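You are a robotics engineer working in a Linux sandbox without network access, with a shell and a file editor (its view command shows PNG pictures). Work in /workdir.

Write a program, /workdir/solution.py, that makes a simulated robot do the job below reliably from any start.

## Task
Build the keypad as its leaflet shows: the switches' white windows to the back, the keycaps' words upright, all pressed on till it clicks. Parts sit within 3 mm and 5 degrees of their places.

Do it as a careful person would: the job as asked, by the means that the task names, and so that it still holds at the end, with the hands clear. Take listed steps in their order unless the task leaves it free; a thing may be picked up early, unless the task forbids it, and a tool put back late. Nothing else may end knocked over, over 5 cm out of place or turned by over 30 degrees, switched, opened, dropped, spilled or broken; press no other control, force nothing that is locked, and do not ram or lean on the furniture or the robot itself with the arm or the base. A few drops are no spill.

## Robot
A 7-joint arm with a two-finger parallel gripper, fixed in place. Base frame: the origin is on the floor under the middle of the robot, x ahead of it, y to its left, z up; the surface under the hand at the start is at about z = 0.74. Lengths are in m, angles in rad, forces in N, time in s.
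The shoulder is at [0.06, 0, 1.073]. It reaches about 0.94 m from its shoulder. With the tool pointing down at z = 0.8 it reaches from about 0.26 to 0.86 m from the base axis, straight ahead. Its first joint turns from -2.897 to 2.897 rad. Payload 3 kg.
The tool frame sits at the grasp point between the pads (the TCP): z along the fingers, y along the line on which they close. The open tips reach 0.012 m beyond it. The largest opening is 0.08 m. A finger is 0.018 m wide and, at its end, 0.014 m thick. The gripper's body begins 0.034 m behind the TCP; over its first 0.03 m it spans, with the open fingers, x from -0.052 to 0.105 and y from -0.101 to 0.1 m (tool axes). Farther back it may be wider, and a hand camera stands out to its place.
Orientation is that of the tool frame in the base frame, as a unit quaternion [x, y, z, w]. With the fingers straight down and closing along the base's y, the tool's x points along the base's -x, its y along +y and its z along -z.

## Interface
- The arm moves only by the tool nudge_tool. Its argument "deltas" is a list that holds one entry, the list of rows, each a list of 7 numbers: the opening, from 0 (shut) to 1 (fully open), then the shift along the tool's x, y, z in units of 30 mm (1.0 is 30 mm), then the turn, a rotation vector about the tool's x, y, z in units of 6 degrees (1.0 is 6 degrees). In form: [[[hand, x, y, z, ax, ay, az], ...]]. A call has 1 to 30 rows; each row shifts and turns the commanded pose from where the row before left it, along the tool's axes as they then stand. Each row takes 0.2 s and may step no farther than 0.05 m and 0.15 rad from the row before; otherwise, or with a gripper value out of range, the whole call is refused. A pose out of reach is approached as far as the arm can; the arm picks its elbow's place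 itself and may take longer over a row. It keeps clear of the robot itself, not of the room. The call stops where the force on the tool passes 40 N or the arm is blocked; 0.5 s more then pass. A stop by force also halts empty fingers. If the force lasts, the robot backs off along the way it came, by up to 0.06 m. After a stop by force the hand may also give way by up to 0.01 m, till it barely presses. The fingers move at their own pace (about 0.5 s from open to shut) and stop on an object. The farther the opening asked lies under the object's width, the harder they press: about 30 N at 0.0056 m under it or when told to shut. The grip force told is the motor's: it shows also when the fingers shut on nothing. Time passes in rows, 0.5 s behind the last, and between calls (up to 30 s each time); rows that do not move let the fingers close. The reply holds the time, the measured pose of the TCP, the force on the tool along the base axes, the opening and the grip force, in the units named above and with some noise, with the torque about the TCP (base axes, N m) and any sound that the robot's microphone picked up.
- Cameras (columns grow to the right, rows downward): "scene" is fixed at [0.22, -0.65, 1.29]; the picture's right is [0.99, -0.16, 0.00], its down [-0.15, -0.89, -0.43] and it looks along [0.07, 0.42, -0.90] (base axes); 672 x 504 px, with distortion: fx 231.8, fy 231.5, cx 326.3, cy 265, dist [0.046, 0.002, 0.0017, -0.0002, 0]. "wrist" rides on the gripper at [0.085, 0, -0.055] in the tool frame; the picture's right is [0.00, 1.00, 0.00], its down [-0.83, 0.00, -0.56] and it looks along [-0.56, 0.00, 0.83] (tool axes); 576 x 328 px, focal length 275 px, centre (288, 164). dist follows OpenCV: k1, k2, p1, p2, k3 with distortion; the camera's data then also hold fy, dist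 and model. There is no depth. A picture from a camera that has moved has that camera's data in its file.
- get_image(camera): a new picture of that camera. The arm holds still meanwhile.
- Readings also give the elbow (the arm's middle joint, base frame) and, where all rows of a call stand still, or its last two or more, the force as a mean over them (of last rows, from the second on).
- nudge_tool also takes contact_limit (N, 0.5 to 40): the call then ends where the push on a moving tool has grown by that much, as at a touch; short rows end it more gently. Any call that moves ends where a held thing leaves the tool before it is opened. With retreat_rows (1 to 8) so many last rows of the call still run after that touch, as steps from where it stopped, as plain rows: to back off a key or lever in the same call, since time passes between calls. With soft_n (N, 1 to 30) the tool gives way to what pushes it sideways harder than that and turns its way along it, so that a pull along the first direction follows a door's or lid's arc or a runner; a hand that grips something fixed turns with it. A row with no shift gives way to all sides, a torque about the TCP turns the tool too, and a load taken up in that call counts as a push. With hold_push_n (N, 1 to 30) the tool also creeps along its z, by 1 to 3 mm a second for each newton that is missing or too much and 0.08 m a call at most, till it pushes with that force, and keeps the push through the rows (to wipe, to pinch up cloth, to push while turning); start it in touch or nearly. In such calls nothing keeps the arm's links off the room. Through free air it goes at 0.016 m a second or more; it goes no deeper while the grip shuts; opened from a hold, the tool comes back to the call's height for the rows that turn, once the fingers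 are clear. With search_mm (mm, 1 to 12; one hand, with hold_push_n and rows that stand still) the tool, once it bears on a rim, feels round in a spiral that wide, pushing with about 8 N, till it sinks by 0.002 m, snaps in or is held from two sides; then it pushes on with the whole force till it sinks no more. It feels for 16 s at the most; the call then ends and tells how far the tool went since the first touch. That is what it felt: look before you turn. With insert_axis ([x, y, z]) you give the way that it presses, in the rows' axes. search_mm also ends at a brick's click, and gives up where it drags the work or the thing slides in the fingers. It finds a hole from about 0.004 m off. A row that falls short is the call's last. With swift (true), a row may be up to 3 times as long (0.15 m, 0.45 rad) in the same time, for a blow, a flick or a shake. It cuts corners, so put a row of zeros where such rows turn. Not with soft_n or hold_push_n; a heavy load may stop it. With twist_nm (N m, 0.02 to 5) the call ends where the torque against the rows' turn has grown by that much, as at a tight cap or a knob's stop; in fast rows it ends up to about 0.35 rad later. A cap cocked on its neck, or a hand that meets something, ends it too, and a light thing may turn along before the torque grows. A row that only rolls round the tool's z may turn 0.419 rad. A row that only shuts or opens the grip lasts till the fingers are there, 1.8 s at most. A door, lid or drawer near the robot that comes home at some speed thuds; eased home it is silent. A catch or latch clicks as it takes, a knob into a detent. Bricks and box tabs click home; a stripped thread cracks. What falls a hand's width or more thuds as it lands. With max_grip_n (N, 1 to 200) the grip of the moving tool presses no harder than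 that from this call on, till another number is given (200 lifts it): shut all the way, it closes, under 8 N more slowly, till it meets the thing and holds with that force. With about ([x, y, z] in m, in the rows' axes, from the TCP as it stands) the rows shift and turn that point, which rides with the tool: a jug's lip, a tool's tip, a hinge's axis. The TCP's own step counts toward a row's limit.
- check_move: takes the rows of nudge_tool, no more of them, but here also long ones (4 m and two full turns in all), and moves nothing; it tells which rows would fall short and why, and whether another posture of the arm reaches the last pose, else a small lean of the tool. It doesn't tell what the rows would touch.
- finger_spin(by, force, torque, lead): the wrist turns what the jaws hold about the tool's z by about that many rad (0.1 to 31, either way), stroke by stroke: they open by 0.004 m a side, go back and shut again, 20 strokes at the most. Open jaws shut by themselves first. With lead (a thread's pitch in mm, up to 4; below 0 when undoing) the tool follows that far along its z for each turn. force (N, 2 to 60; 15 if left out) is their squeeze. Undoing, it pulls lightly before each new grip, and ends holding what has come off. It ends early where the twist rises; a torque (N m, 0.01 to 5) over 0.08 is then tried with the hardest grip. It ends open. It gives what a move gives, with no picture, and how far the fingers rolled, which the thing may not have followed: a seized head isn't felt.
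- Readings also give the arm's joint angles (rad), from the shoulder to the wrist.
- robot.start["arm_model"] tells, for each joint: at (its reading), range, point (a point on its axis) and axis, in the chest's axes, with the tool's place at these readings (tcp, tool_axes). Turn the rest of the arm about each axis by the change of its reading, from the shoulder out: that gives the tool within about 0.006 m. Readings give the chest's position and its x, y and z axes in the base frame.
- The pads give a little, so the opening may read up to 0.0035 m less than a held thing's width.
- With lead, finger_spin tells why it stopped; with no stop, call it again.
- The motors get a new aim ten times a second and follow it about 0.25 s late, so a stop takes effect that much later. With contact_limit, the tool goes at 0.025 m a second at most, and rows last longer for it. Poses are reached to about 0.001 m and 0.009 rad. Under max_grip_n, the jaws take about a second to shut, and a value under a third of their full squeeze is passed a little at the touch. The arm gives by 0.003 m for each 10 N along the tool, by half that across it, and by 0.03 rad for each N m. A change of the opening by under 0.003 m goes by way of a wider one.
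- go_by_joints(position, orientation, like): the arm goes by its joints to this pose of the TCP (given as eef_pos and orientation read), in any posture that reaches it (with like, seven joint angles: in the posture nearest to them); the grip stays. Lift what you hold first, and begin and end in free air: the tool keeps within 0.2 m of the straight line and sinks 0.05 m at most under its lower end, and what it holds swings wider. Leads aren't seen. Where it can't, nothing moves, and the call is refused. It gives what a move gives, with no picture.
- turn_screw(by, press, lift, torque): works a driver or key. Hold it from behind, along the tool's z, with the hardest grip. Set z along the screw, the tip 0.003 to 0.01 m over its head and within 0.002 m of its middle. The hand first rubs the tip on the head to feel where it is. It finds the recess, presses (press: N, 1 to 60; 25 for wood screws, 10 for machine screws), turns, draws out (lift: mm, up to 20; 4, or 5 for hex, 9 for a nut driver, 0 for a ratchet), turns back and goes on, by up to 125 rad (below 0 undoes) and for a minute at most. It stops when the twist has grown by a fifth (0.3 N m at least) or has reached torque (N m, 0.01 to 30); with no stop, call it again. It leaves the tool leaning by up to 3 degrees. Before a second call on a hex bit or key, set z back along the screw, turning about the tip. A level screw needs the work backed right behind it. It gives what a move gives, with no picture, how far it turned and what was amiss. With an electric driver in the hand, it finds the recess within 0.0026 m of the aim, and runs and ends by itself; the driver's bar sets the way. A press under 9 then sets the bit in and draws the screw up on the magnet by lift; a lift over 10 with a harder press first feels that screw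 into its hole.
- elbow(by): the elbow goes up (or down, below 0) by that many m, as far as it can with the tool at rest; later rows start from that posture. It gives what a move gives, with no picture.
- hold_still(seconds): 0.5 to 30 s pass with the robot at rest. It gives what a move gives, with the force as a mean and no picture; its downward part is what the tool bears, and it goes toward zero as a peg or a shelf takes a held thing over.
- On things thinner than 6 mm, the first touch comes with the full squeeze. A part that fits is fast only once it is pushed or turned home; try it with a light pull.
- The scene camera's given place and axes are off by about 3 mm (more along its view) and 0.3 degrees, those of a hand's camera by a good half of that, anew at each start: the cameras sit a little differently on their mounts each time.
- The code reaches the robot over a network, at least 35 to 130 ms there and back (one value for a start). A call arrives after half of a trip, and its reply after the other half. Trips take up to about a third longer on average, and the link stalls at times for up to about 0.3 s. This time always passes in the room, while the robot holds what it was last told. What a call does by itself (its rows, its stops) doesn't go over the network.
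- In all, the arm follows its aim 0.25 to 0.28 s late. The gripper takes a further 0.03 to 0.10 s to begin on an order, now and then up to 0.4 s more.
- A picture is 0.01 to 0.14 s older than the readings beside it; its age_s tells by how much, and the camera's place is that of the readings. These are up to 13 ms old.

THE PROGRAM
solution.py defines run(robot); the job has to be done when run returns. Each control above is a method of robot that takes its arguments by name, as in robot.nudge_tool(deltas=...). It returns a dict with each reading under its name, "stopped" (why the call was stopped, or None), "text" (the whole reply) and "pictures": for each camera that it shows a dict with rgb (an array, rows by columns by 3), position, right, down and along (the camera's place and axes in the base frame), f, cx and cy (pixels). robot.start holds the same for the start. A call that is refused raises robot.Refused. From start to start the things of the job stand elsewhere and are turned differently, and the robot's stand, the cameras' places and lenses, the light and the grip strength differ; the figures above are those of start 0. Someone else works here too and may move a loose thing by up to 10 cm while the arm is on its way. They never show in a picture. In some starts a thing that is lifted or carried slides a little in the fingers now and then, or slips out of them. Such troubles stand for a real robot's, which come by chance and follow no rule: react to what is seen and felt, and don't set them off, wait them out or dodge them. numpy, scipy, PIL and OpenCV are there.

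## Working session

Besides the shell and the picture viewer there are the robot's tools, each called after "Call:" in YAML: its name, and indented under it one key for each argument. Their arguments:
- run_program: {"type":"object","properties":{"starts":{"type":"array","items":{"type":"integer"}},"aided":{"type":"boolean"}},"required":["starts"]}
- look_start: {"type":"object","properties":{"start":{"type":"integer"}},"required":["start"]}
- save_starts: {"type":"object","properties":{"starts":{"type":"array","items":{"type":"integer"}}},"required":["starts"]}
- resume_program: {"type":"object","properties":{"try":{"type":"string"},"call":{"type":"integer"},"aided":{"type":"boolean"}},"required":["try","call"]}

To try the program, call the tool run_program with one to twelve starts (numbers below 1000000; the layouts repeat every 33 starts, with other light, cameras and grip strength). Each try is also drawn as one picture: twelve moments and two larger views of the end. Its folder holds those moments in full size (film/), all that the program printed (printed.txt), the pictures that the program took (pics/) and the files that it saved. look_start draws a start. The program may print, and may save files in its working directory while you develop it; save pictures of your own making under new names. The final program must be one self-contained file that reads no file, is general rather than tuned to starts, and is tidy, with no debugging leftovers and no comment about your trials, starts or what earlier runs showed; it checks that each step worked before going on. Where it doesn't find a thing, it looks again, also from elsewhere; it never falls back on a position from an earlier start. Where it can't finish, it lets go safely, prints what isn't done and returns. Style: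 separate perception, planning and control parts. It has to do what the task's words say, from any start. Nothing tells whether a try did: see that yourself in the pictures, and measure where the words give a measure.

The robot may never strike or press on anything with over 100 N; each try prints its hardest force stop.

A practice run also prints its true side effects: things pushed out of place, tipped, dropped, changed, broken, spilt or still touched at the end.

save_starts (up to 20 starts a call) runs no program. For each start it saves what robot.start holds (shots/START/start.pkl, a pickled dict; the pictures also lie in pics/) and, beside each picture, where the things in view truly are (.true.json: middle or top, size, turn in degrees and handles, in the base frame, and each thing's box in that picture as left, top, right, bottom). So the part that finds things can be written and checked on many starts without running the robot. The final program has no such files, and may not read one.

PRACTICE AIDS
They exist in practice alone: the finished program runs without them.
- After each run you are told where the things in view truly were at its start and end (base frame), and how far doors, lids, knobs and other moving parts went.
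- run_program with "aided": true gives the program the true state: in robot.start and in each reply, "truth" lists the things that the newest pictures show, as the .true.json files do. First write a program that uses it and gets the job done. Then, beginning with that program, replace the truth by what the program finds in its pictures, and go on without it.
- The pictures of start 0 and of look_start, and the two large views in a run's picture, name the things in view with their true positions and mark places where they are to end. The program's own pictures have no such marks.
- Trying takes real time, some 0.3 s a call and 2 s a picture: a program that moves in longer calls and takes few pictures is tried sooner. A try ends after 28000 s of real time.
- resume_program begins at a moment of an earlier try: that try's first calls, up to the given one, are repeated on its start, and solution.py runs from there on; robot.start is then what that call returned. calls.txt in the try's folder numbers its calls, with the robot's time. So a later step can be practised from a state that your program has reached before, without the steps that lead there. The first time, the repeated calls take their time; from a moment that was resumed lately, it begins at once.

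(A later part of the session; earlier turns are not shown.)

Call:
run_program:
  starts: [144,145,146,147,148,149,150,151,152,153,154,155]

```text
start 144: the program ran to its end; ended at 1291 s after 416 calls; force stops 1, the hardest at 40 N; side effects: none; picture: runs/099_start144/film.png
truly, at the start (base frame, m): keypad board middle [0.774, -0.085, 0.766], turned 91.0 degrees; switch plate middle [0.763, -0.139, 0.754], turned -94.0 degrees; key switch middle [0.433, 0.031, 0.749], turned 53.0 degrees; red keycap middle [0.45, -0.182, 0.745], turned -134.0 degrees; key switch middle [0.447, -0.035, 0.749], turned -30.0 degrees; green keycap middle [0.76, -0.302, 0.745], turned 88.0 degrees; key switch middle [0.715, -0.388, 0.749], turned 62.0 degrees; yellow keycap middle [0.769, -0.36, 0.745], turned 118.0 degrees; key switch middle [0.691, 0.161, 0.749], turned -146.0 degrees; blue keycap middle [0.493, -0.188, 0.745], turned 130.0 degrees; key switch middle [0.558, -0.321, 0.755], turned 78.0 degrees; white keycap middle [0.443, -0.374, 0.745], turned -134.0 degrees; key switch middle [0.604, -0.037, 0.748], turned 90.0 degrees; purple keycap middle [0.686, -0.351, 0.749], turned -95.0 degrees; key switch middle [0.773, 0.085, 0.749], turned -60.0 degrees; orange keycap middle [0.582, -0.268, 0.745], turned -136.0 degrees
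truly, at the end (base frame, m): keypad board middle [0.426, 0.161, 0.755], turned -90.0 degrees; switch plate middle [0.435, 0.212, 0.742], turned 74.0 degrees; key switch middle [0.433, 0.031, 0.749], turned 53.0 degrees; red keycap middle [0.45, -0.182, 0.745], turned -134.0 degrees; key switch middle [0.447, -0.035, 0.749], turned -30.0 degrees; green keycap middle [0.76, -0.302, 0.745], turned 88.0 degrees; key switch middle [0.715, -0.388, 0.749], turned 62.0 degrees; yellow keycap middle [0.769, -0.36, 0.745], turned 118.0 degrees; key switch middle [0.691, 0.161, 0.749], turned -146.0 degrees; blue keycap middle [0.493, -0.188, 0.745], turned 130.0 degrees; key switch middle [0.558, -0.321, 0.755], turned 78.0 degrees; white keycap middle [0.443, -0.374, 0.745], turned -134.0 degrees; key switch middle [0.599, -0.036, 0.748], turned 88.0 degrees; purple keycap middle [0.686, -0.351, 0.749], turned -95.0 degrees; key switch middle [0.773, 0.085, 0.749], turned -60.0 degrees; orange keycap middle [0.582, -0.268, 0.745], turned -136.0 degrees
Trouble: the board does not come to lie right.
Trouble: the board is stuck fast to the plate.
Not done: board, plate, switch for the red key, switch for the white key, switch for the green key, switch for the purple key, switch for the yellow key, switch for the orange key, switch for the blue key, orange keycap, purple keycap, white keycap, blue keycap, yellow keycap, green keycap, red keycap, front knob, back knob

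start 145: the program ran to its end; ended at 2130 s after 1039 calls; force stops 1, the hardest at 40 N; side effects: none; picture: runs/099_start145/film.png
truly, at the start (base frame, m): keypad board middle [0.753, -0.159, 0.768], turned 116.0 degrees; switch plate middle [0.759, -0.204, 0.754], turned -90.0 degrees; key switch middle [0.681, -0.359, 0.755], turned 96.0 degrees; red keycap middle [0.747, -0.39, 0.745], turned 117.0 degrees; key switch middle [0.502, -0.096, 0.749], turned 105.0 degrees; green keycap middle [0.618, -0.399, 0.751], turned -33.0 degrees; key switch middle [0.442, -0.112, 0.749], turned 160.0 degrees; yellow keycap middle [0.45, -0.26, 0.745], turned -162.0 degrees; key switch middle [0.671, -0.083, 0.748], turned 33.0 degrees; blue keycap middle [0.528, -0.444, 0.75], turned -154.0 degrees; key switch middle [0.715, -0.031, 0.755], turned -93.0 degrees; white keycap middle [0.478, -0.159, 0.745], turned 89.0 degrees; key switch middle [0.647, 0.101, 0.749], turned 57.0 degrees; purple keycap middle [0.352, -0.366, 0.745], turned -172.0 degrees; key switch middle [0.599, 0.152, 0.749], turned 14.0 degrees; orange keycap middle [0.401, -0.227, 0.745], turned 110.0 degrees
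truly, at the end (base frame, m): keypad board middle [0.564, -0.201, 0.769], turned -94.0 degrees; switch plate middle [0.564, -0.201, 0.764], turned -93.0 degrees; red keycap middle [0.551, -0.146, 0.779], turned -94.0 degrees; green keycap middle [0.55, -0.168, 0.779], turned -94.0 degrees; yellow keycap middle [0.549, -0.19, 0.779], turned -94.0 degrees; blue keycap middle [0.547, -0.212, 0.779], turned -93.0 degrees; white keycap middle [0.582, -0.159, 0.779], turned -93.0 degrees; purple keycap middle [0.581, -0.181, 0.779], turned -93.0 degrees; orange keycap middle [0.58, -0.203, 0.779], turned -93.0 degrees; knurled knob middle [0.577, -0.248, 0.779], turned -22.0 degrees; knurled knob middle [0.545, -0.246, 0.779], turned 11.0 degrees; keypad base middle [0.564, -0.201, 0.756], turned -94.0 degrees; plate rest middle [0.715, -0.205, 0.747], turned -90.0 degrees; keycap board middle [0.623, -0.388, 0.743], turned -97.0 degrees; switch rack middle [0.654, -0.005, 0.746], turned -90.0 degrees; keypad leaflet middle [0.924, -0.205, 0.873], turned -90.0 degrees
Trouble: the green keycap does not show in its seat.
The keypad is built.

start 146: the program ran to its end; ended at 2448 s after 1209 calls; force stops 0; side effects: none; picture: runs/099_start146/film.png
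truly, at the start (base frame, m): keypad board middle [0.582, 0.504, 0.765], turned 83.0 degrees; switch plate middle [0.61, 0.534, 0.754], turned -45.0 degrees; key switch middle [0.511, 0.581, 0.749], turned 20.0 degrees; red keycap middle [0.839, 0.391, 0.745], turned 77.0 degrees; key switch middle [0.234, 0.552, 0.749], turned 111.0 degrees; green keycap middle [0.368, 0.312, 0.745], turned -26.0 degrees; key switch middle [0.68, 0.419, 0.749], turned 13.0 degrees; yellow keycap middle [0.741, 0.373, 0.745], turned 177.0 degrees; key switch middle [0.38, 0.495, 0.755], turned 84.0 degrees; blue keycap middle [0.392, 0.267, 0.745], turned -3.0 degrees; key switch middle [0.443, 0.664, 0.755], turned 108.0 degrees; white keycap middle [0.641, 0.274, 0.751], turned 89.0 degrees; key switch middle [0.509, 0.685, 0.749], turned -91.0 degrees; purple keycap middle [0.35, 0.378, 0.745], turned -13.0 degrees; key switch middle [0.303, 0.445, 0.749], turned -69.0 degrees; orange keycap middle [0.476, 0.197, 0.745], turned 31.0 degrees
truly, at the end (base frame, m): keypad board middle [0.472, 0.395, 0.769], turned -46.0 degrees; switch plate middle [0.471, 0.394, 0.764], turned -46.0 degrees; red keycap middle [0.422, 0.422, 0.779], turned -46.0 degrees; key switch middle [0.468, 0.42, 0.768], turned -46.0 degrees; green keycap middle [0.438, 0.406, 0.779], turned -45.0 degrees; yellow keycap middle [0.453, 0.39, 0.779], turned -47.0 degrees; key switch middle [0.484, 0.405, 0.768], turned -46.0 degrees; blue keycap middle [0.468, 0.374, 0.779], turned -46.0 degrees; white keycap middle [0.453, 0.436, 0.779], turned -46.0 degrees; key switch middle [0.422, 0.422, 0.768], turned -46.0 degrees; purple keycap middle [0.468, 0.42, 0.779], turned -46.0 degrees; key switch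 middle [0.453, 0.436, 0.768], turned -46.0 degrees; orange keycap middle [0.484, 0.405, 0.779], turned -47.0 degrees; knurled knob middle [0.492, 0.35, 0.779], turned 177.0 degrees; knurled knob middle [0.515, 0.372, 0.779], turned -59.0 degrees; keypad base middle [0.471, 0.394, 0.756], turned -46.0 degrees
Trouble: the fingers do not hold the plate as they should.
Trouble: the arm was stopped on its way.
Trouble: the fingers met something beside the red keycap.
Trouble: the arm was stopped on its way.
Trouble: the arm was stopped on its way.
The keypad is built.

start 147: the program ran to its end; ended at 2753 s after 1454 calls; force stops 0; side effects: none; picture: runs/099_start147/film.png
truly, at the start (base frame, m): keypad board middle [0.722, -0.185, 0.767], turned 179.0 degrees; switch plate middle [0.766, -0.22, 0.756], turned -83.0 degrees; key switch middle [0.441, -0.094, 0.749], turned 31.0 degrees; red keycap middle [0.723, -0.38, 0.745], turned 145.0 degrees; key switch middle [0.763, 0.009, 0.755], turned 100.0 degrees; green keycap middle [0.801, -0.458, 0.745], turned 61.0 degrees; key switch middle [0.791, -0.098, 0.749], turned 42.0 degrees; yellow keycap middle [0.481, -0.37, 0.745], turned -28.0 degrees; key switch middle [0.495, -0.058, 0.749], turned -78.0 degrees; blue keycap middle [0.775, -0.411, 0.745], turned -119.0 degrees; key switch middle [0.379, -0.066, 0.749], turned -148.0 degrees; white keycap middle [0.601, -0.312, 0.745], turned 3.0 degrees; key switch middle [0.577, 0.041, 0.755], turned -58.0 degrees; purple keycap middle [0.64, -0.461, 0.751], turned -63.0 degrees; key switch middle [0.78, -0.364, 0.749], turned -123.0 degrees; orange keycap middle [0.446, -0.252, 0.745], turned 107.0 degrees
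truly, at the end (base frame, m): keypad board middle [0.564, -0.206, 0.769], turned -91.0 degrees; switch plate middle [0.564, -0.206, 0.764], turned -91.0 degrees; red keycap middle [0.549, -0.151, 0.779], turned -90.0 degrees; green keycap middle [0.549, -0.173, 0.779], turned -91.0 degrees; yellow keycap middle [0.548, -0.195, 0.779], turned -91.0 degrees; blue keycap middle [0.548, -0.217, 0.779], turned -91.0 degrees; white keycap middle [0.581, -0.163, 0.779], turned -90.0 degrees; purple keycap middle [0.58, -0.185, 0.779], turned -91.0 degrees; orange keycap middle [0.58, -0.207, 0.779], turned -91.0 degrees; knurled knob middle [0.548, -0.252, 0.779], turned -109.0 degrees; knurled knob middle [0.58, -0.252, 0.779], turned -48.0 degrees; keypad base middle [0.564, -0.206, 0.756], turned -91.0 degrees; plate rest middle [0.729, -0.227, 0.747], turned -85.0 degrees; keycap board middle [0.61, -0.405, 0.743], turned -90.0 degrees; switch rack middle [0.672, 0.001, 0.746], turned -93.0 degrees; keypad leaflet middle [0.924, -0.205, 0.873], turned -90.0 degrees
Trouble: the yellow keycap does not come to lie right.
The keypad is built.

start 148: the program ran to its end; ended at 2127 s after 1067 calls; force stops 0; side effects: none; picture: runs/099_start148/film.png
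truly, at the start (base frame, m): keypad board middle [0.762, 0.03, 0.753], turned 103.0 degrees; switch plate middle [0.747, -0.207, 0.754], turned -80.0 degrees; key switch middle [0.453, 0.046, 0.749], turned -51.0 degrees; red keycap middle [0.48, -0.48, 0.745], turned -148.0 degrees; key switch middle [0.407, -0.222, 0.749], turned -51.0 degrees; green keycap middle [0.746, -0.454, 0.745], turned -124.0 degrees; key switch middle [0.643, -0.098, 0.748], turned 177.0 degrees; yellow keycap middle [0.44, -0.273, 0.745], turned -165.0 degrees; key switch middle [0.72, -0.109, 0.748], turned 11.0 degrees; blue keycap middle [0.786, -0.346, 0.745], turned 29.0 degrees; key switch middle [0.564, 0.07, 0.749], turned -43.0 degrees; white keycap middle [0.749, -0.391, 0.745], turned -80.0 degrees; key switch middle [0.401, -0.164, 0.749], turned 84.0 degrees; purple keycap middle [0.458, -0.372, 0.745], turned 109.0 degrees; key switch middle [0.658, 0.093, 0.749], turned -79.0 degrees; orange keycap middle [0.533, -0.321, 0.749], turned 113.0 degrees
truly, at the end (base frame, m): keypad board middle [0.563, -0.204, 0.769], turned -92.0 degrees; switch plate middle [0.562, -0.204, 0.764], turned -91.0 degrees; red keycap middle [0.548, -0.15, 0.779], turned -92.0 degrees; green keycap middle [0.547, -0.172, 0.779], turned -91.0 degrees; yellow keycap middle [0.547, -0.194, 0.779], turned -92.0 degrees; blue keycap middle [0.546, -0.216, 0.779], turned -92.0 degrees; white keycap middle [0.58, -0.162, 0.779], turned -92.0 degrees; purple keycap middle [0.579, -0.184, 0.779], turned -92.0 degrees; orange keycap middle [0.578, -0.206, 0.779], turned -91.0 degrees; knurled knob middle [0.545, -0.25, 0.779], turned -18.0 degrees; knurled knob middle [0.577, -0.251, 0.779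], turned -146.0 degrees; keypad base middle [0.562, -0.204, 0.756], turned -92.0 degrees; plate rest middle [0.704, -0.215, 0.747], turned -80.0 degrees; switch rack middle [0.635, -0.02, 0.746], turned -90.0 degrees; keycap board middle [0.61, -0.405, 0.743], turned -90.0 degrees; keypad leaflet middle [0.924, -0.205, 0.873], turned -90.0 degrees
Trouble: the arm was stopped on its way.
The keypad is built.

start 149: the program ran to its end; ended at 2448 s after 1254 calls; force stops 0; side effects: none; picture: runs/099_start149/film.png
truly, at the start (base frame, m): keypad board middle [0.754, -0.058, 0.765], turned 13.0 degrees; switch plate middle [0.811, -0.125, 0.754], turned -103.0 degrees; key switch middle [0.744, 0.197, 0.749], turned 60.0 degrees; red keycap middle [0.81, -0.298, 0.745], turned -145.0 degrees; key switch middle [0.753, 0.071, 0.755], turned 53.0 degrees; green keycap middle [0.504, -0.196, 0.745], turned 82.0 degrees; key switch middle [0.458, -0.202, 0.749], turned -130.0 degrees; yellow keycap middle [0.769, -0.37, 0.745], turned -40.0 degrees; key switch middle [0.525, -0.101, 0.749], turned 167.0 degrees; blue keycap middle [0.749, -0.317, 0.75], turned -80.0 degrees; key switch middle [0.535, 0.123, 0.749], turned -2.0 degrees; white keycap middle [0.634, -0.215, 0.745], turned 67.0 degrees; key switch middle [0.658, 0.153, 0.755], turned -68.0 degrees; purple keycap middle [0.518, -0.278, 0.745], turned -11.0 degrees; key switch middle [0.628, 0.209, 0.749], turned 16.0 degrees; orange keycap middle [0.444, -0.063, 0.745], turned -36.0 degrees
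truly, at the end (base frame, m): keypad board middle [0.61, -0.105, 0.769], turned -90.0 degrees; switch plate middle [0.61, -0.105, 0.764], turned -90.0 degrees; red keycap middle [0.594, -0.051, 0.779], turned -90.0 degrees; green keycap middle [0.594, -0.073, 0.779], turned -90.0 degrees; yellow keycap middle [0.594, -0.095, 0.779], turned -90.0 degrees; blue keycap middle [0.594, -0.117, 0.779], turned -90.0 degrees; white keycap middle [0.626, -0.062, 0.779], turned -90.0 degrees; purple keycap middle [0.626, -0.084, 0.779], turned -90.0 degrees; orange keycap middle [0.626, -0.106, 0.779], turned -90.0 degrees; knurled knob middle [0.594, -0.151, 0.779], turned 47.0 degrees; knurled knob middle [0.626, -0.151, 0.779], turned -90.0 degrees; keypad base middle [0.61, -0.105, 0.756], turned -90.0 degrees; plate rest middle [0.767, -0.116, 0.747], turned -103.0 degrees; keycap board middle [0.66, -0.305, 0.743], turned -90.0 degrees; switch rack middle [0.713, 0.095, 0.746], turned -99.0 degrees; keypad leaflet middle [0.974, -0.105, 0.873], turned -90.0 degrees
Trouble: the yellow keycap does not come to lie right.
The keypad is built.

start 150: the program ran to its end; ended at 3893 s after 2040 calls; force stops 0; side effects: none; picture: runs/099_start150/film.png
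truly, at the start (base frame, m): keypad board middle [0.652, 0.479, 0.765], turned -56.0 degrees; switch plate middle [0.716, 0.498, 0.754], turned -45.0 degrees; red keycap middle [0.717, 0.23, 0.751], turned 69.0 degrees; key switch middle [0.449, 0.437, 0.755], turned 70.0 degrees; green keycap middle [0.737, 0.274, 0.751], turned -102.0 degrees; key switch middle [0.543, 0.23, 0.749], turned 114.0 degrees; yellow keycap middle [0.728, 0.361, 0.75], turned -40.0 degrees; key switch middle [0.511, 0.308, 0.749], turned 56.0 degrees; blue keycap middle [0.806, 0.422, 0.745], turned -3.0 degrees; key switch middle [0.423, 0.304, 0.749], turned -177.0 degrees; white keycap middle [0.679, 0.118, 0.745], turned 102.0 degrees; key switch middle [0.33, 0.504, 0.749], turned 40.0 degrees; purple keycap middle [0.594, 0.224, 0.745], turned 107.0 degrees; key switch middle [0.648, 0.269, 0.755], turned -1.0 degrees; orange keycap middle [0.761, 0.345, 0.751], turned -52.0 degrees; knurled knob middle [0.857, 0.374, 0.748], turned -66.0 degrees
truly, at the end (base frame, m): keypad board middle [0.584, 0.366, 0.769], turned -48.0 degrees; switch plate middle [0.583, 0.366, 0.764], turned -48.0 degrees; red keycap middle [0.535, 0.396, 0.779], turned -48.0 degrees; green keycap middle [0.55, 0.379, 0.779], turned -48.0 degrees; yellow keycap middle [0.565, 0.363, 0.779], turned -48.0 degrees; blue keycap middle [0.58, 0.347, 0.779], turned -48.0 degrees; white keycap middle [0.567, 0.409, 0.779], turned -48.0 degrees; purple keycap middle [0.581, 0.393, 0.779], turned -48.0 degrees; orange keycap middle [0.596, 0.376, 0.779], turned -48.0 degrees; knurled knob middle [0.603, 0.321, 0.779], turned 161.0 degrees; knurled knob middle [0.627, 0.343, 0.779], turned -19.0 degrees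; keypad base middle [0.583, 0.366, 0.756], turned -48.0 degrees; plate rest middle [0.67, 0.455, 0.747], turned -45.0 degrees; keycap board middle [0.749, 0.267, 0.743], turned -44.0 degrees; switch rack middle [0.49, 0.536, 0.746], turned -46.0 degrees; keypad leaflet middle [0.841, 0.589, 0.873], turned -46.0 degrees
Trouble: the switch is no longer as it was seen.
Trouble: the yellow keycap does not come to lie right.
Trouble: the yellow keycap does not come to lie right.
Trouble: the arm was stopped on its way.
Trouble: the arm fell short.
Trouble: the arm fell short.
Trouble: the arm was stopped on its way.
The keypad is built.

start 151: the program ran to its end; ended at 2334 s after 1130 calls; force stops 0; side effects: none; picture: runs/099_start151/film.png
truly, at the start (base frame, m): keypad board middle [0.699, 0.142, 0.765], turned -50.0 degrees; switch plate middle [0.759, 0.096, 0.754], turned -90.0 degrees; key switch middle [0.417, 0.228, 0.749], turned 7.0 degrees; red keycap middle [0.489, 0.029, 0.745], turned 58.0 degrees; key switch middle [0.392, 0.126, 0.749], turned -148.0 degrees; green keycap middle [0.813, -0.055, 0.745], turned 166.0 degrees; key switch middle [0.478, 0.282, 0.748], turned -68.0 degrees; yellow keycap middle [0.547, -0.162, 0.751], turned -180.0 degrees; key switch middle [0.65, 0.377, 0.749], turned 71.0 degrees; blue keycap middle [0.772, -0.061, 0.745], turned 106.0 degrees; key switch middle [0.443, 0.103, 0.749], turned -82.0 degrees; white keycap middle [0.875, -0.05, 0.745], turned -96.0 degrees; key switch middle [0.48, 0.142, 0.749], turned 126.0 degrees; purple keycap middle [0.594, -0.012, 0.745], turned -2.0 degrees; key switch middle [0.481, 0.331, 0.749], turned -67.0 degrees; orange keycap middle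 [0.743, -0.015, 0.745], turned -110.0 degrees
truly, at the end (base frame, m): keypad board middle [0.561, 0.095, 0.769], turned -90.0 degrees; switch plate middle [0.561, 0.095, 0.764], turned -90.0 degrees; red keycap middle [0.545, 0.15, 0.779], turned -90.0 degrees; green keycap middle [0.545, 0.128, 0.779], turned -90.0 degrees; key switch middle [0.577, 0.094, 0.768], turned -90.0 degrees; yellow keycap middle [0.545, 0.106, 0.779], turned -90.0 degrees; key switch middle [0.577, 0.116, 0.768], turned -90.0 degrees; blue keycap middle [0.545, 0.084, 0.779], turned -90.0 degrees; white keycap middle [0.577, 0.138, 0.779], turned -90.0 degrees; purple keycap middle [0.577, 0.116, 0.779], turned -90.0 degrees; key switch middle [0.577, 0.138, 0.768], turned -90.0 degrees; orange keycap middle [0.577, 0.094, 0.779], turned -90.0 degrees; knurled knob middle [0.545, 0.049, 0.779], turned -17.0 degrees; knurled knob middle [0.577, 0.049, 0.779], turned -88.0 degrees; keypad base middle [0.561, 0.095, 0.756], turned -90.0 degrees; plate rest middle [0.715, 0.095, 0.747], turned -90.0 degrees
Trouble: the arm was stopped on its way.
Trouble: the arm was stopped on its way.
Trouble: the arm was stopped on its way.
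The keypad is built.

start 152: the program ran to its end; ended at 1977 s after 1011 calls; force stops 0; side effects: none; picture: runs/099_start152/film.png
truly, at the start (base frame, m): keypad board middle [0.704, -0.195, 0.765], turned 23.0 degrees; switch plate middle [0.762, -0.145, 0.754], turned -93.0 degrees; key switch middle [0.601, 0.131, 0.749], turned 14.0 degrees; red keycap middle [0.452, -0.201, 0.745], turned 136.0 degrees; key switch middle [0.615, -0.062, 0.748], turned -163.0 degrees; green keycap middle [0.752, -0.368, 0.745], turned 26.0 degrees; key switch middle [0.481, -0.072, 0.749], turned 64.0 degrees; yellow keycap middle [0.566, -0.357, 0.751], turned 111.0 degrees; key switch middle [0.787, 0.081, 0.749], turned -154.0 degrees; blue keycap middle [0.644, -0.359, 0.751], turned 64.0 degrees; key switch middle [0.751, -0.308, 0.749], turned -119.0 degrees; white keycap middle [0.778, -0.412, 0.745], turned -120.0 degrees; key switch middle [0.758, -0.026, 0.749], turned -174.0 degrees; purple keycap middle [0.706, -0.411, 0.745], turned -123.0 degrees; key switch middle [0.574, 0.212, 0.749], turned -132.0 degrees; orange keycap middle [0.398, -0.363, 0.745], turned -22.0 degrees
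truly, at the end (base frame, m): keypad board middle [0.56, -0.154, 0.769], turned -91.0 degrees; switch plate middle [0.56, -0.154, 0.764], turned -91.0 degrees; red keycap middle [0.545, -0.1, 0.779], turned -92.0 degrees; green keycap middle [0.545, -0.122, 0.779], turned -91.0 degrees; yellow keycap middle [0.544, -0.144, 0.779], turned -90.0 degrees; blue keycap middle [0.544, -0.166, 0.779], turned -91.0 degrees; white keycap middle [0.577, -0.111, 0.779], turned -91.0 degrees; purple keycap middle [0.576, -0.133, 0.779], turned -91.0 degrees; orange keycap middle [0.576, -0.155, 0.779], turned -91.0 degrees; knurled knob middle [0.544, -0.2, 0.779], turned -48.0 degrees; knurled knob middle [0.576, -0.2, 0.779], turned -123.0 degrees; keypad base middle [0.56, -0.154, 0.756], turned -91.0 degrees; plate rest middle [0.719, -0.144, 0.747], turned -93.0 degrees; switch rack middle [0.635, 0.03, 0.746], turned -90.0 degrees; keycap board middle [0.61, -0.355, 0.743], turned -90.0 degrees; keypad leaflet middle [0.924, -0.155, 0.873], turned -90.0 degrees
Trouble: the fingers met something beside the board.
Trouble: the fingers met something beside the board.
Trouble: the switch does not show in its seat.
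The keypad is built.

start 153: the program ran to its end; ended at 2017 s after 1051 calls; force stops 0; side effects: none; picture: runs/099_start153/film.png
truly, at the start (base frame, m): keypad board middle [0.456, 0.601, 0.751], turned 45.0 degrees; switch plate middle [0.752, 0.463, 0.754], turned -45.0 degrees; key switch middle [0.596, 0.184, 0.749], turned -115.0 degrees; red keycap middle [0.823, 0.249, 0.751], turned 40.0 degrees; key switch middle [0.595, 0.456, 0.749], turned 102.0 degrees; green keycap middle [0.796, 0.321, 0.751], turned 121.0 degrees; key switch middle [0.398, 0.449, 0.755], turned 170.0 degrees; yellow keycap middle [0.5, 0.243, 0.745], turned 15.0 degrees; key switch middle [0.564, 0.266, 0.749], turned 133.0 degrees; blue keycap middle [0.798, 0.136, 0.751], turned 56.0 degrees; white keycap middle [0.769, 0.293, 0.751], turned 126.0 degrees; key switch middle [0.556, 0.516, 0.755], turned -90.0 degrees; purple keycap middle [0.886, 0.294, 0.745], turned -16.0 degrees; key switch middle [0.721, 0.278, 0.749], turned -12.0 degrees; orange keycap middle [0.835, 0.349, 0.745], turned 27.0 degrees; knurled knob middle [0.673, 0.08, 0.748], turned 41.0 degrees
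truly, at the end (base frame, m): keypad board middle [0.612, 0.322, 0.769], turned -46.0 degrees; switch plate middle [0.611, 0.322, 0.764], turned -47.0 degrees; red keycap middle [0.562, 0.35, 0.779], turned -47.0 degrees; green keycap middle [0.577, 0.334, 0.779], turned -46.0 degrees; yellow keycap middle [0.593, 0.318, 0.779], turned -47.0 degrees; blue keycap middle [0.608, 0.302, 0.779], turned -46.0 degrees; white keycap middle [0.593, 0.364, 0.779], turned -47.0 degrees; purple keycap middle [0.608, 0.348, 0.779], turned -47.0 degrees; orange keycap middle [0.623, 0.332, 0.779], turned -46.0 degrees; knurled knob middle [0.632, 0.278, 0.779], turned 13.0 degrees; knurled knob middle [0.655, 0.3, 0.779], turned -149.0 degrees; keypad base middle [0.611, 0.322, 0.756], turned -46.0 degrees; plate rest middle [0.706, 0.421, 0.747], turned -45.0 degrees; switch rack middle [0.503, 0.482, 0.746], turned -46.0 degrees; keycap board middle [0.788, 0.216, 0.743], turned -45.0 degrees; keypad leaflet middle [0.863, 0.57, 0.873], turned -47.0 degrees
Trouble: the arm was stopped on its way.
The keypad is built.

start 154: the program ran to its end; ended at 1742 s after 905 calls; force stops 0; side effects: none; picture: runs/099_start154/film.png
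truly, at the start (base frame, m): keypad board middle [0.464, -0.017, 0.752], turned -58.0 degrees; switch plate middle [0.759, -0.204, 0.754], turned -90.0 degrees; key switch middle [0.764, -0.084, 0.749], turned 121.0 degrees; red keycap middle [0.652, -0.327, 0.75], turned -59.0 degrees; key switch middle [0.786, 0.015, 0.749], turned 91.0 degrees; green keycap middle [0.621, -0.37, 0.751], turned -116.0 degrees; key switch middle [0.598, 0.018, 0.755], turned -57.0 degrees; yellow keycap middle [0.727, -0.35, 0.745], turned -72.0 degrees; key switch middle [0.739, -0.004, 0.755], turned -119.0 degrees; blue keycap middle [0.764, -0.41, 0.745], turned 110.0 degrees; key switch middle [0.663, -0.096, 0.749], turned 76.0 degrees; white keycap middle [0.713, -0.448, 0.745], turned -22.0 degrees; key switch middle [0.55, 0.09, 0.749], turned -136.0 degrees; purple keycap middle [0.482, -0.374, 0.745], turned 18.0 degrees; key switch middle [0.666, 0.03, 0.755], turned -179.0 degrees; orange keycap middle [0.604, -0.313, 0.745], turned 25.0 degrees
truly, at the end (base frame, m): keypad board middle [0.563, -0.205, 0.769], turned -91.0 degrees; switch plate middle [0.563, -0.205, 0.764], turned -91.0 degrees; red keycap middle [0.548, -0.151, 0.779], turned -92.0 degrees; green keycap middle [0.547, -0.173, 0.779], turned -91.0 degrees; yellow keycap middle [0.547, -0.195, 0.779], turned -92.0 degrees; blue keycap middle [0.547, -0.217, 0.779], turned -91.0 degrees; white keycap middle [0.58, -0.162, 0.779], turned -91.0 degrees; purple keycap middle [0.579, -0.184, 0.779], turned -91.0 degrees; orange keycap middle [0.579, -0.206, 0.779], turned -92.0 degrees; knurled knob middle [0.546, -0.251, 0.779], turned -36.0 degrees; knurled knob middle [0.578, -0.252, 0.779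], turned -82.0 degrees; keypad base middle [0.563, -0.205, 0.756], turned -91.0 degrees; plate rest middle [0.715, -0.205, 0.747], turned -90.0 degrees; switch rack middle [0.635, -0.02, 0.746], turned -90.0 degrees; keycap board middle [0.61, -0.405, 0.743], turned -90.0 degrees; keypad leaflet middle [0.915, -0.172, 0.873], turned -92.0 degrees
The keypad is built.

start 155: the program ran to its end; ended at 1950 s after 1025 calls; force stops 0; side effects: none; picture: runs/099_start155/film.png
truly, at the start (base frame, m): keypad board middle [0.431, 0.068, 0.753], turned -18.0 degrees; switch plate middle [0.732, -0.1, 0.754], turned -89.0 degrees; key switch middle [0.688, 0.163, 0.749], turned -105.0 degrees; red keycap middle [0.426, -0.061, 0.745], turned 61.0 degrees; key switch middle [0.459, 0.204, 0.749], turned 67.0 degrees; green keycap middle [0.799, -0.299, 0.745], turned 15.0 degrees; key switch middle [0.395, -0.124, 0.749], turned 30.0 degrees; yellow keycap middle [0.447, -0.145, 0.745], turned -166.0 degrees; key switch middle [0.548, 0.037, 0.755], turned -133.0 degrees; blue keycap middle [0.738, -0.319, 0.745], turned -40.0 degrees; key switch middle [0.643, 0.181, 0.749], turned 64.0 degrees; white keycap middle [0.566, -0.225, 0.751], turned -179.0 degrees; key switch middle [0.62, 0.071, 0.754], turned -134.0 degrees; purple keycap middle [0.511, -0.284, 0.749], turned -91.0 degrees; key switch middle [0.775, 0.1, 0.749], turned -163.0 degrees; orange keycap middle [0.483, -0.064, 0.745], turned 129.0 degrees
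truly, at the end (base frame, m): keypad board middle [0.564, -0.105, 0.769], turned -92.0 degrees; switch plate middle [0.564, -0.105, 0.764], turned -92.0 degrees; red keycap middle [0.55, -0.05, 0.779], turned -93.0 degrees; green keycap middle [0.549, -0.072, 0.779], turned -92.0 degrees; yellow keycap middle [0.549, -0.094, 0.779], turned -93.0 degrees; blue keycap middle [0.548, -0.116, 0.779], turned -93.0 degrees; white keycap middle [0.582, -0.062, 0.779], turned -92.0 degrees; purple keycap middle [0.581, -0.084, 0.779], turned -92.0 degrees; orange keycap middle [0.58, -0.106, 0.779], turned -92.0 degrees; knurled knob middle [0.546, -0.15, 0.779], turned -107.0 degrees; knurled knob middle [0.578, -0.151, 0.779], turned -49.0 degrees; keypad base middle [0.564, -0.105, 0.756], turned -92.0 degrees; plate rest middle [0.688, -0.102, 0.747], turned -89.0 degrees; switch rack middle [0.609, 0.065, 0.746], turned -86.0 degrees; keycap board middle [0.6, -0.297, 0.743], turned -93.0 degrees; keypad leaflet middle [0.924, -0.105, 0.873], turned -90.0 degrees
The keypad is built.
```

View /workdir/runs/099_start144/film.png

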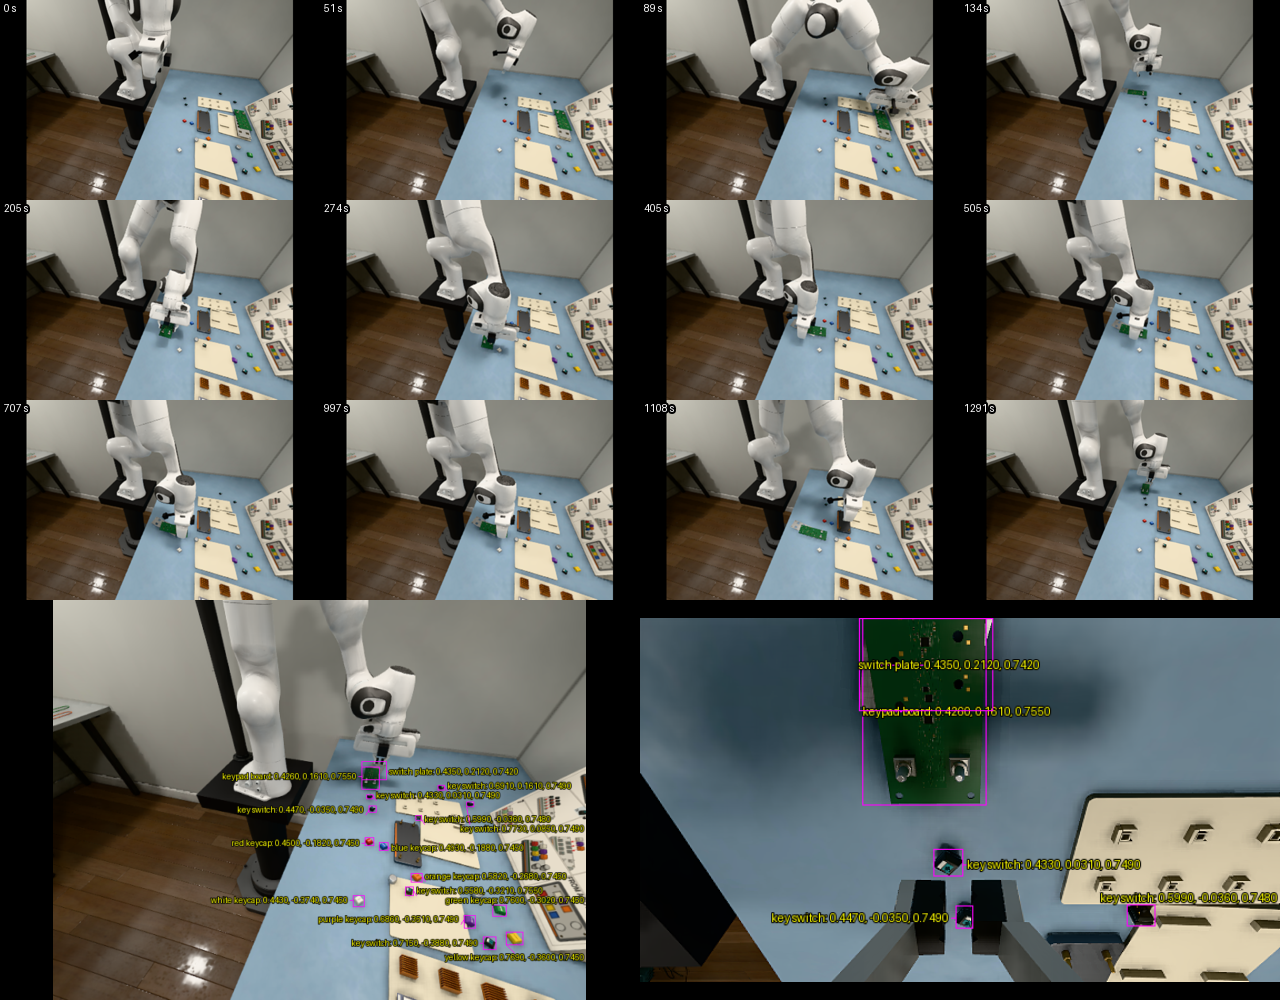

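```bash
cd /workdir; grep -n "def \|^class " src/60_job.py | head -100; sed -n 1,200p src/20_product.py
```

```text
4:class Held:
10:    def part(self):
15:    def corners(self):
19:class Fitter:
24:    def __init__(self, arm, scout):
34:    def place(self):
37:    def carry(self, target):
41:    def check_grip(self):
47:    def pick(self, sighting, grasp):
72:    def let_go(self, gently=False):
79:    def set_down(self, prise=False):
94:    def squeeze(self, pose):
111:    def work_loose(self):
120:    def drag(self, sighting):
134:    def regard_held(self, view):
147:    def insert(self, step):
181:    def creep(self, seated, unloaded, push, done):
193:    def press(self, step):
204:    def secure(self, step):
217:    def choose_grasp(self, step, pose):
223:    def mount(self, step):
245:    def finish(self):
255:    def empty_hand(self):
274:def attempt(action, fitter, tries):
291:def assemble(fitter):
301:def run(robot):

# ======================================================================================
# The product and the hand
# ======================================================================================

STUDS = [(-69, -19), (-69, 19), (69, -23), (69, 23)]
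SHAFTS = [(46, 16), (46, -16)]
# A finger hardly fits between the two rows. So the switches go in in zigzag from the left, each held
# by its right half, where the other row is still empty.
KEYS = {"red": (-54, -16), "white": (-43, 16), "green": (-32, -16), "purple": (-21, 16),
        "yellow": (-10, -16), "orange": (1, 16), "blue": (12, -16)}

BENCH = 0.74
BASE_HEIGHT, TRAY_HEIGHT, RAIL_HEIGHT = 12 * MM, 6 * MM, 12 * MM
CLUTTER_HEIGHT, LOW_CLUTTER = 26 * MM, 10 * MM       # a safe guess and a bold one at the height of unknown things
BASE = Shape([Solid("base", rounded(162.5, 70.3, 5.7), 0), Solid("stripe", square(136, 4.1, (0, -33.1)), 0.2)]
             + [Solid("brass", circle(7, at, 12), 0, 8) for at in STUDS]
             + [Solid("stud", circle(4, at, 12), 8, 15.6) for at in STUDS]
             + [Solid("stud", circle(4, at, 12), 15.6, 19.5, circle(1.9, at, 12)) for at in STUDS], 1.5)
BOARD = Shape([Solid("green", square(150, 58), -1.6, 0), Solid("socket", square(7.5, 9, (-71, 0)), -4.8, -1.6)]
              + [Solid("bare", circle(4.4, at, 12), 0) for at in STUDS]
              + [Solid("bare", circle(4.8, at, 12), 0) for at in KEYS.values()]
              + [Solid("gold", circle(2.2, np.add(at, pad), 8), 0)
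                 for at in KEYS.values() for pad in ((-3.8, 3.8), (2.5, 5.0))]
              + [Solid("encoder", square(12, at=at), 0, 5.5) for at in SHAFTS]
              + [Solid("shaft", circle(6, at, 12), 5.5, 19) for at in SHAFTS], 1.5)
PLATE = Shape([Solid("steel", square(150, 58), 0), Solid("feet", square(130, 40), -5, -4)]
              + [Solid("hole", circle(4.4, at, 12), 0.02) for at in STUDS]
              + [Solid("hole", square(14, at=at), 0.02) for at in [*KEYS.values(), *SHAFTS]], 1.5)
BOARD_WEIGHT, PLATE_WEIGHT = 0.41, 0.28               # in N
SOCKET_END = np.array([-75, 0, -1.6]) * MM            # the board's edge under which its socket stands out
SWITCH = Shape([Solid("black", circle(3.8, count=8), -9.25, -5.95),
                Solid("black", square(13.7), -5.95, -0.95),
                Solid("black", square(15.6), -0.95, 1.55),
                Solid("black", square(15.6), 1.55, 5.5, square(12.1)),
                Solid("teal", square(7.2, 6.6), 5.5, 5.7),
                Solid("teal", square(4, 1.3), 5.7, 9.25), Solid("teal", square(1.3, 4), 5.7, 9.25),
                Solid("white", square(8.1, 3.2, (0, 5)), 4.5, 5.65)], 0.8)
CAP = Shape([Solid("side", square(18), -5.5, -1), Solid("side", square(18), -1, 5.5, square(13.8)),
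             Solid("top", square(13.8), 5.5)], 0.8)
KNOB = Shape([Solid("knurl", circle(20.2, count=24), -7.9, 7), Solid("end", circle(18, count=24), -8, -7.9),
              Solid("knurl", circle(20.2, count=24), 7, 8, circle(18, count=24)), Solid("end", circle(18, count=24), 8)], 0.8)
WORDS = dict(zip(KEYS, ("ERASE", "COPY", "WRITE", "TEST", "CHECK", "HALT", "EJECT")))
DARK_WORDS = ("COPY", "HALT", "CHECK")
WORD_LENGTH, CAP_TOP, KNOB_END = 11.3 * MM, 5.5 * MM, 8 * MM


class Hold:
    """Two opposite faces of a part by which the pads can take it (given in mm).

    The pads close along the y of its frame. With levels for the fingertips and places along its x,
    the best first, it serves to mount the part; without them, only to move or right it.
    """

    def __init__(self, width, length, low, high, tips=(), places=(0,), yaw=0.0, at=(0, 0), deepest=-np.inf):
        self.frame = pose_of(np.r_[at, 0] * MM, turn(Z * yaw * DEG))
        self.width, self.length, self.deepest = width * MM, length * MM, deepest * MM
        self.tips, self.places = np.array(tips) * MM, np.array(places) * MM
        self.middle = Z * (low + high) / 2 * MM
        self.face = np.array([(u, 0, z) for u in np.arange(0.5 - length / 2, length / 2)
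                              for z in np.arange(low + 0.25, high, 0.5)]) * MM - self.middle


@dataclass(eq=False)
class Kind:
    """A sort of part: how it looks, how it may lie, how it is held and how it goes in."""
    name: str
    shape: Shape
    looks: dict                       # its materials, each with the likeness that it shows and a weight
    holds: list
    radius: float
    folds: int                        # in how many turns about its z its outline is the same
    entry: float                      # how far above its seat it meets the rim, stud or shaft
    rests: dict                       # tilts in degrees at which it may be set down, and their costs
    word: str = ""
    double: "Kind" = None             # another part that can be mistaken for it

    @property
    def small(self):
        return self.radius < 0.02

    @cached_property
    def envelope(self):
        """A shape that holds it however it is turned."""
        reach = 1.5 * self.radius / MM
        return Shape([Solid("air", circle(2 * reach), -reach, reach)], 20)

    @property
    def crown(self):
        """The point on which to press it."""
        return np.array([0 if self.small else 29 * MM, 0, self.shape.corners[:, 2].max() if self.small else 0])


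SHAFT_HOLDS = [Hold(6, 3, 7, 19, yaw=yaw, at=at, deepest=6.5) for at in SHAFTS for yaw in range(0, 180, 30)]
BOARD_KIND = Kind("board", BOARD, {"green": ("green", 1), "encoder": ("not green", 2), "shaft": ("not green", 2)},
                  [Hold(58, 130, -1.6, 0, tips=(-3.2, -2.6, -2), places=(0, -12, 12, -24, 24, -36, 36)), *SHAFT_HOLDS],
                  radius=60 * MM, folds=2, entry=11.5 * MM, rests={0: 0})
PLATE_KIND = Kind("plate", PLATE, {"steel": ("steel", 1), "hole": ("not steel", 1)},
                  [Hold(58, 130, -2, 0, tips=(-3.2, -2.6, -2), places=(0, -12, 12, -24, 24, -36, 36))],
                  radius=60 * MM, folds=2, entry=9.5 * MM, rests={0: 0})
SWITCH_KIND = Kind("switch", SWITCH, {"black": ("black", 1), "teal": ("teal", 2), "white": ("window", 2)},
                   [Hold(15.6, 15, -1, 1.5, tips=[-0.2], places=[7.7]), Hold(15.6, 15, -1, 1.5, yaw=90)],
                   radius=10 * MM, folds=4, entry=5 * MM, rests={0: 0, 33.5: 3, 42: 3.5, 78: 8, 90: 8.5, 118: 11})
TOPPLING = {0: 0, 12: 0.8, 24: 1.6, 36: 2.5, 42: 3, 90: 9, 108: 9.5, 120: 10.5}
KNOB_KIND = Kind("knob", KNOB, {"end": ("white", 1), "knurl": ("white", 1)},
                 [Hold(20.2, 3, -8, 7, tips=(3, 4), yaw=yaw) for yaw in range(0, 180, 30)],
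                 radius=11 * MM, folds=24, entry=9.3 * MM, rests=TOPPLING)
# With the back row on, the outer caps of the front row are held by their outer halves, and the
# inner ones are put on leaning forward, so that the finger behind them stays out of the gap.
CAP_OFFSETS, CAP_LEANS = {"blue": 8.3, "red": -8.3}, {"yellow": 16, "green": 16}
CAP_KINDS = {colour: Kind(colour + " keycap", CAP, {"side": (colour, 1), "top": (colour, 1)},
                          [Hold(18, 18, -5.5, -1, tips=(-3.6, -3), places=[CAP_OFFSETS.get(colour, 0)]),
                           Hold(18, 18, -5.5, -1, yaw=90)],
                          radius=10 * MM, folds=4, entry=2.5 * MM, rests=TOPPLING, word=word,
                          double=KNOB_KIND if colour == "white" else None)
             for colour, word in WORDS.items()}


class Step:
    """A part and its seat in the keypad's frame (given in mm)."""

    def __init__(self, name, kind, at, height, yaw=0.0, lean=0.0):
        self.name, self.kind = name, kind
        self.seat = pose_of(np.r_[at, height] * MM, turn(Z * yaw * DEG))
        self.leans, self.lean = bool(lean), turned(X * lean * DEG, (0, 0, -4.5 * MM))


STEPS = ([Step("board", BOARD_KIND, (0, 0), 9.6), Step("plate", PLATE_KIND, (0, 0), 14.3)]
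         + [Step(f"switch for the {colour} key", SWITCH_KIND, at, 15.25) for colour, at in KEYS.items()]
         + [Step(f"{colour} keycap", CAP_KINDS[colour], KEYS[colour], 27.15, lean=CAP_LEANS.get(colour, 0))
            for colour in ("orange", "purple", "white", "blue", "yellow", "green", "red")]
         + [Step("front knob", KNOB_KIND, SHAFTS[1], 27, yaw=-30), Step("back knob", KNOB_KIND, SHAFTS[0], 27, yaw=90)])
SEAT_PLAY = 1.9 * MM


@cache
def keypad_shape(count):
    """The keypad after so many steps."""
    return Shape(BASE.solids + [solid.moved(step.seat[:3, 3]) for step in STEPS[:count] for solid in step.kind.shape.solids
                                if count < 2 or solid.material not in ("bare", "gold", "socket", "feet")], 1.2)


LEAFLET = Shape([Solid("paper", square(424, 203, (0, 98.5)), 10, 265, square(424, 56, (0, 172)))], 6)
LEAFLET_SLOPE = np.tan(60 * DEG)

CAMERA_AXIS = unit(np.array([-0.5624, 0, 0.8269]))
GIVEN_MOUNT = pose_of((0.085, 0, -0.055), np.array([Y, np.cross(CAMERA_AXIS, Y), CAMERA_AXIS]).T)
FULL_OPENING = 0.08


def finger_shape(opening):
    gap = opening / MM / 2
    return Shape([solid for side in (1, -1) for solid in (
        Solid("finger", square(18, 16, (0, side * (gap + 8))), -8, 9.5, square(18, 14.5, (0, side * (gap + 7.25)))),
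        Solid("finger", square(21, 16, (0, side * (gap + 19))), -40, -7, square(18, 9, (0, side * (gap + 12)))))], 4)


def box_points(xs, ys, zs, spacing):
    """Points through a box that is given by its bounds in mm."""
    ranges = [np.linspace(low, high, int((high - low) / spacing) + 2) for low, high in (xs, ys, zs)]
    return np.stack(np.meshgrid(*ranges), -1).reshape(-1, 3) * MM


TIP, PAD_WIDTH, FINGER_THICKNESS = 12.3 * MM, 18 * MM, 14.3 * MM
HAND_POINTS = np.vstack([box_points((-50, 37), (-95, 95), (-32.1, -32), 12), box_points((-52, 40), (-102, 102), (-90, -47), 50),
                         box_points((62, 77), (-27, 27), (-34.1, -34), 12), box_points((92, 107), (-27, 27), (-53.1, -53), 12),
                         box_points((-65, 110), (-65, 65), (-130, -85), 70), box_points((-65, 65), (-65, 65), (-280, -180), 130)])


def hand_points(opening, shut=None):
    """Points of the hand that may touch things as the fingers go from one opening to another."""
    inner, outer = (opening if shut is None else shut) / MM / 2, opening / MM / 2
    finger = np.vstack([box_points((-9, 9), (inner, outer + FINGER_THICKNESS / MM), (TIP / MM, TIP / MM), 3),
                        box_points((-9, 9), (outer, outer + 16), (-8, 5), 9), box_points((-10, 10), (outer + 8, outer + 26), (-22, -22), 11)])
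    return np.unique(np.vstack([HAND_POINTS, finger, finger * (1, -1, 1)]), axis=0)


REST_POINTS = np.unique(hand_points(0) * (1, 0, 1), axis=0)
```

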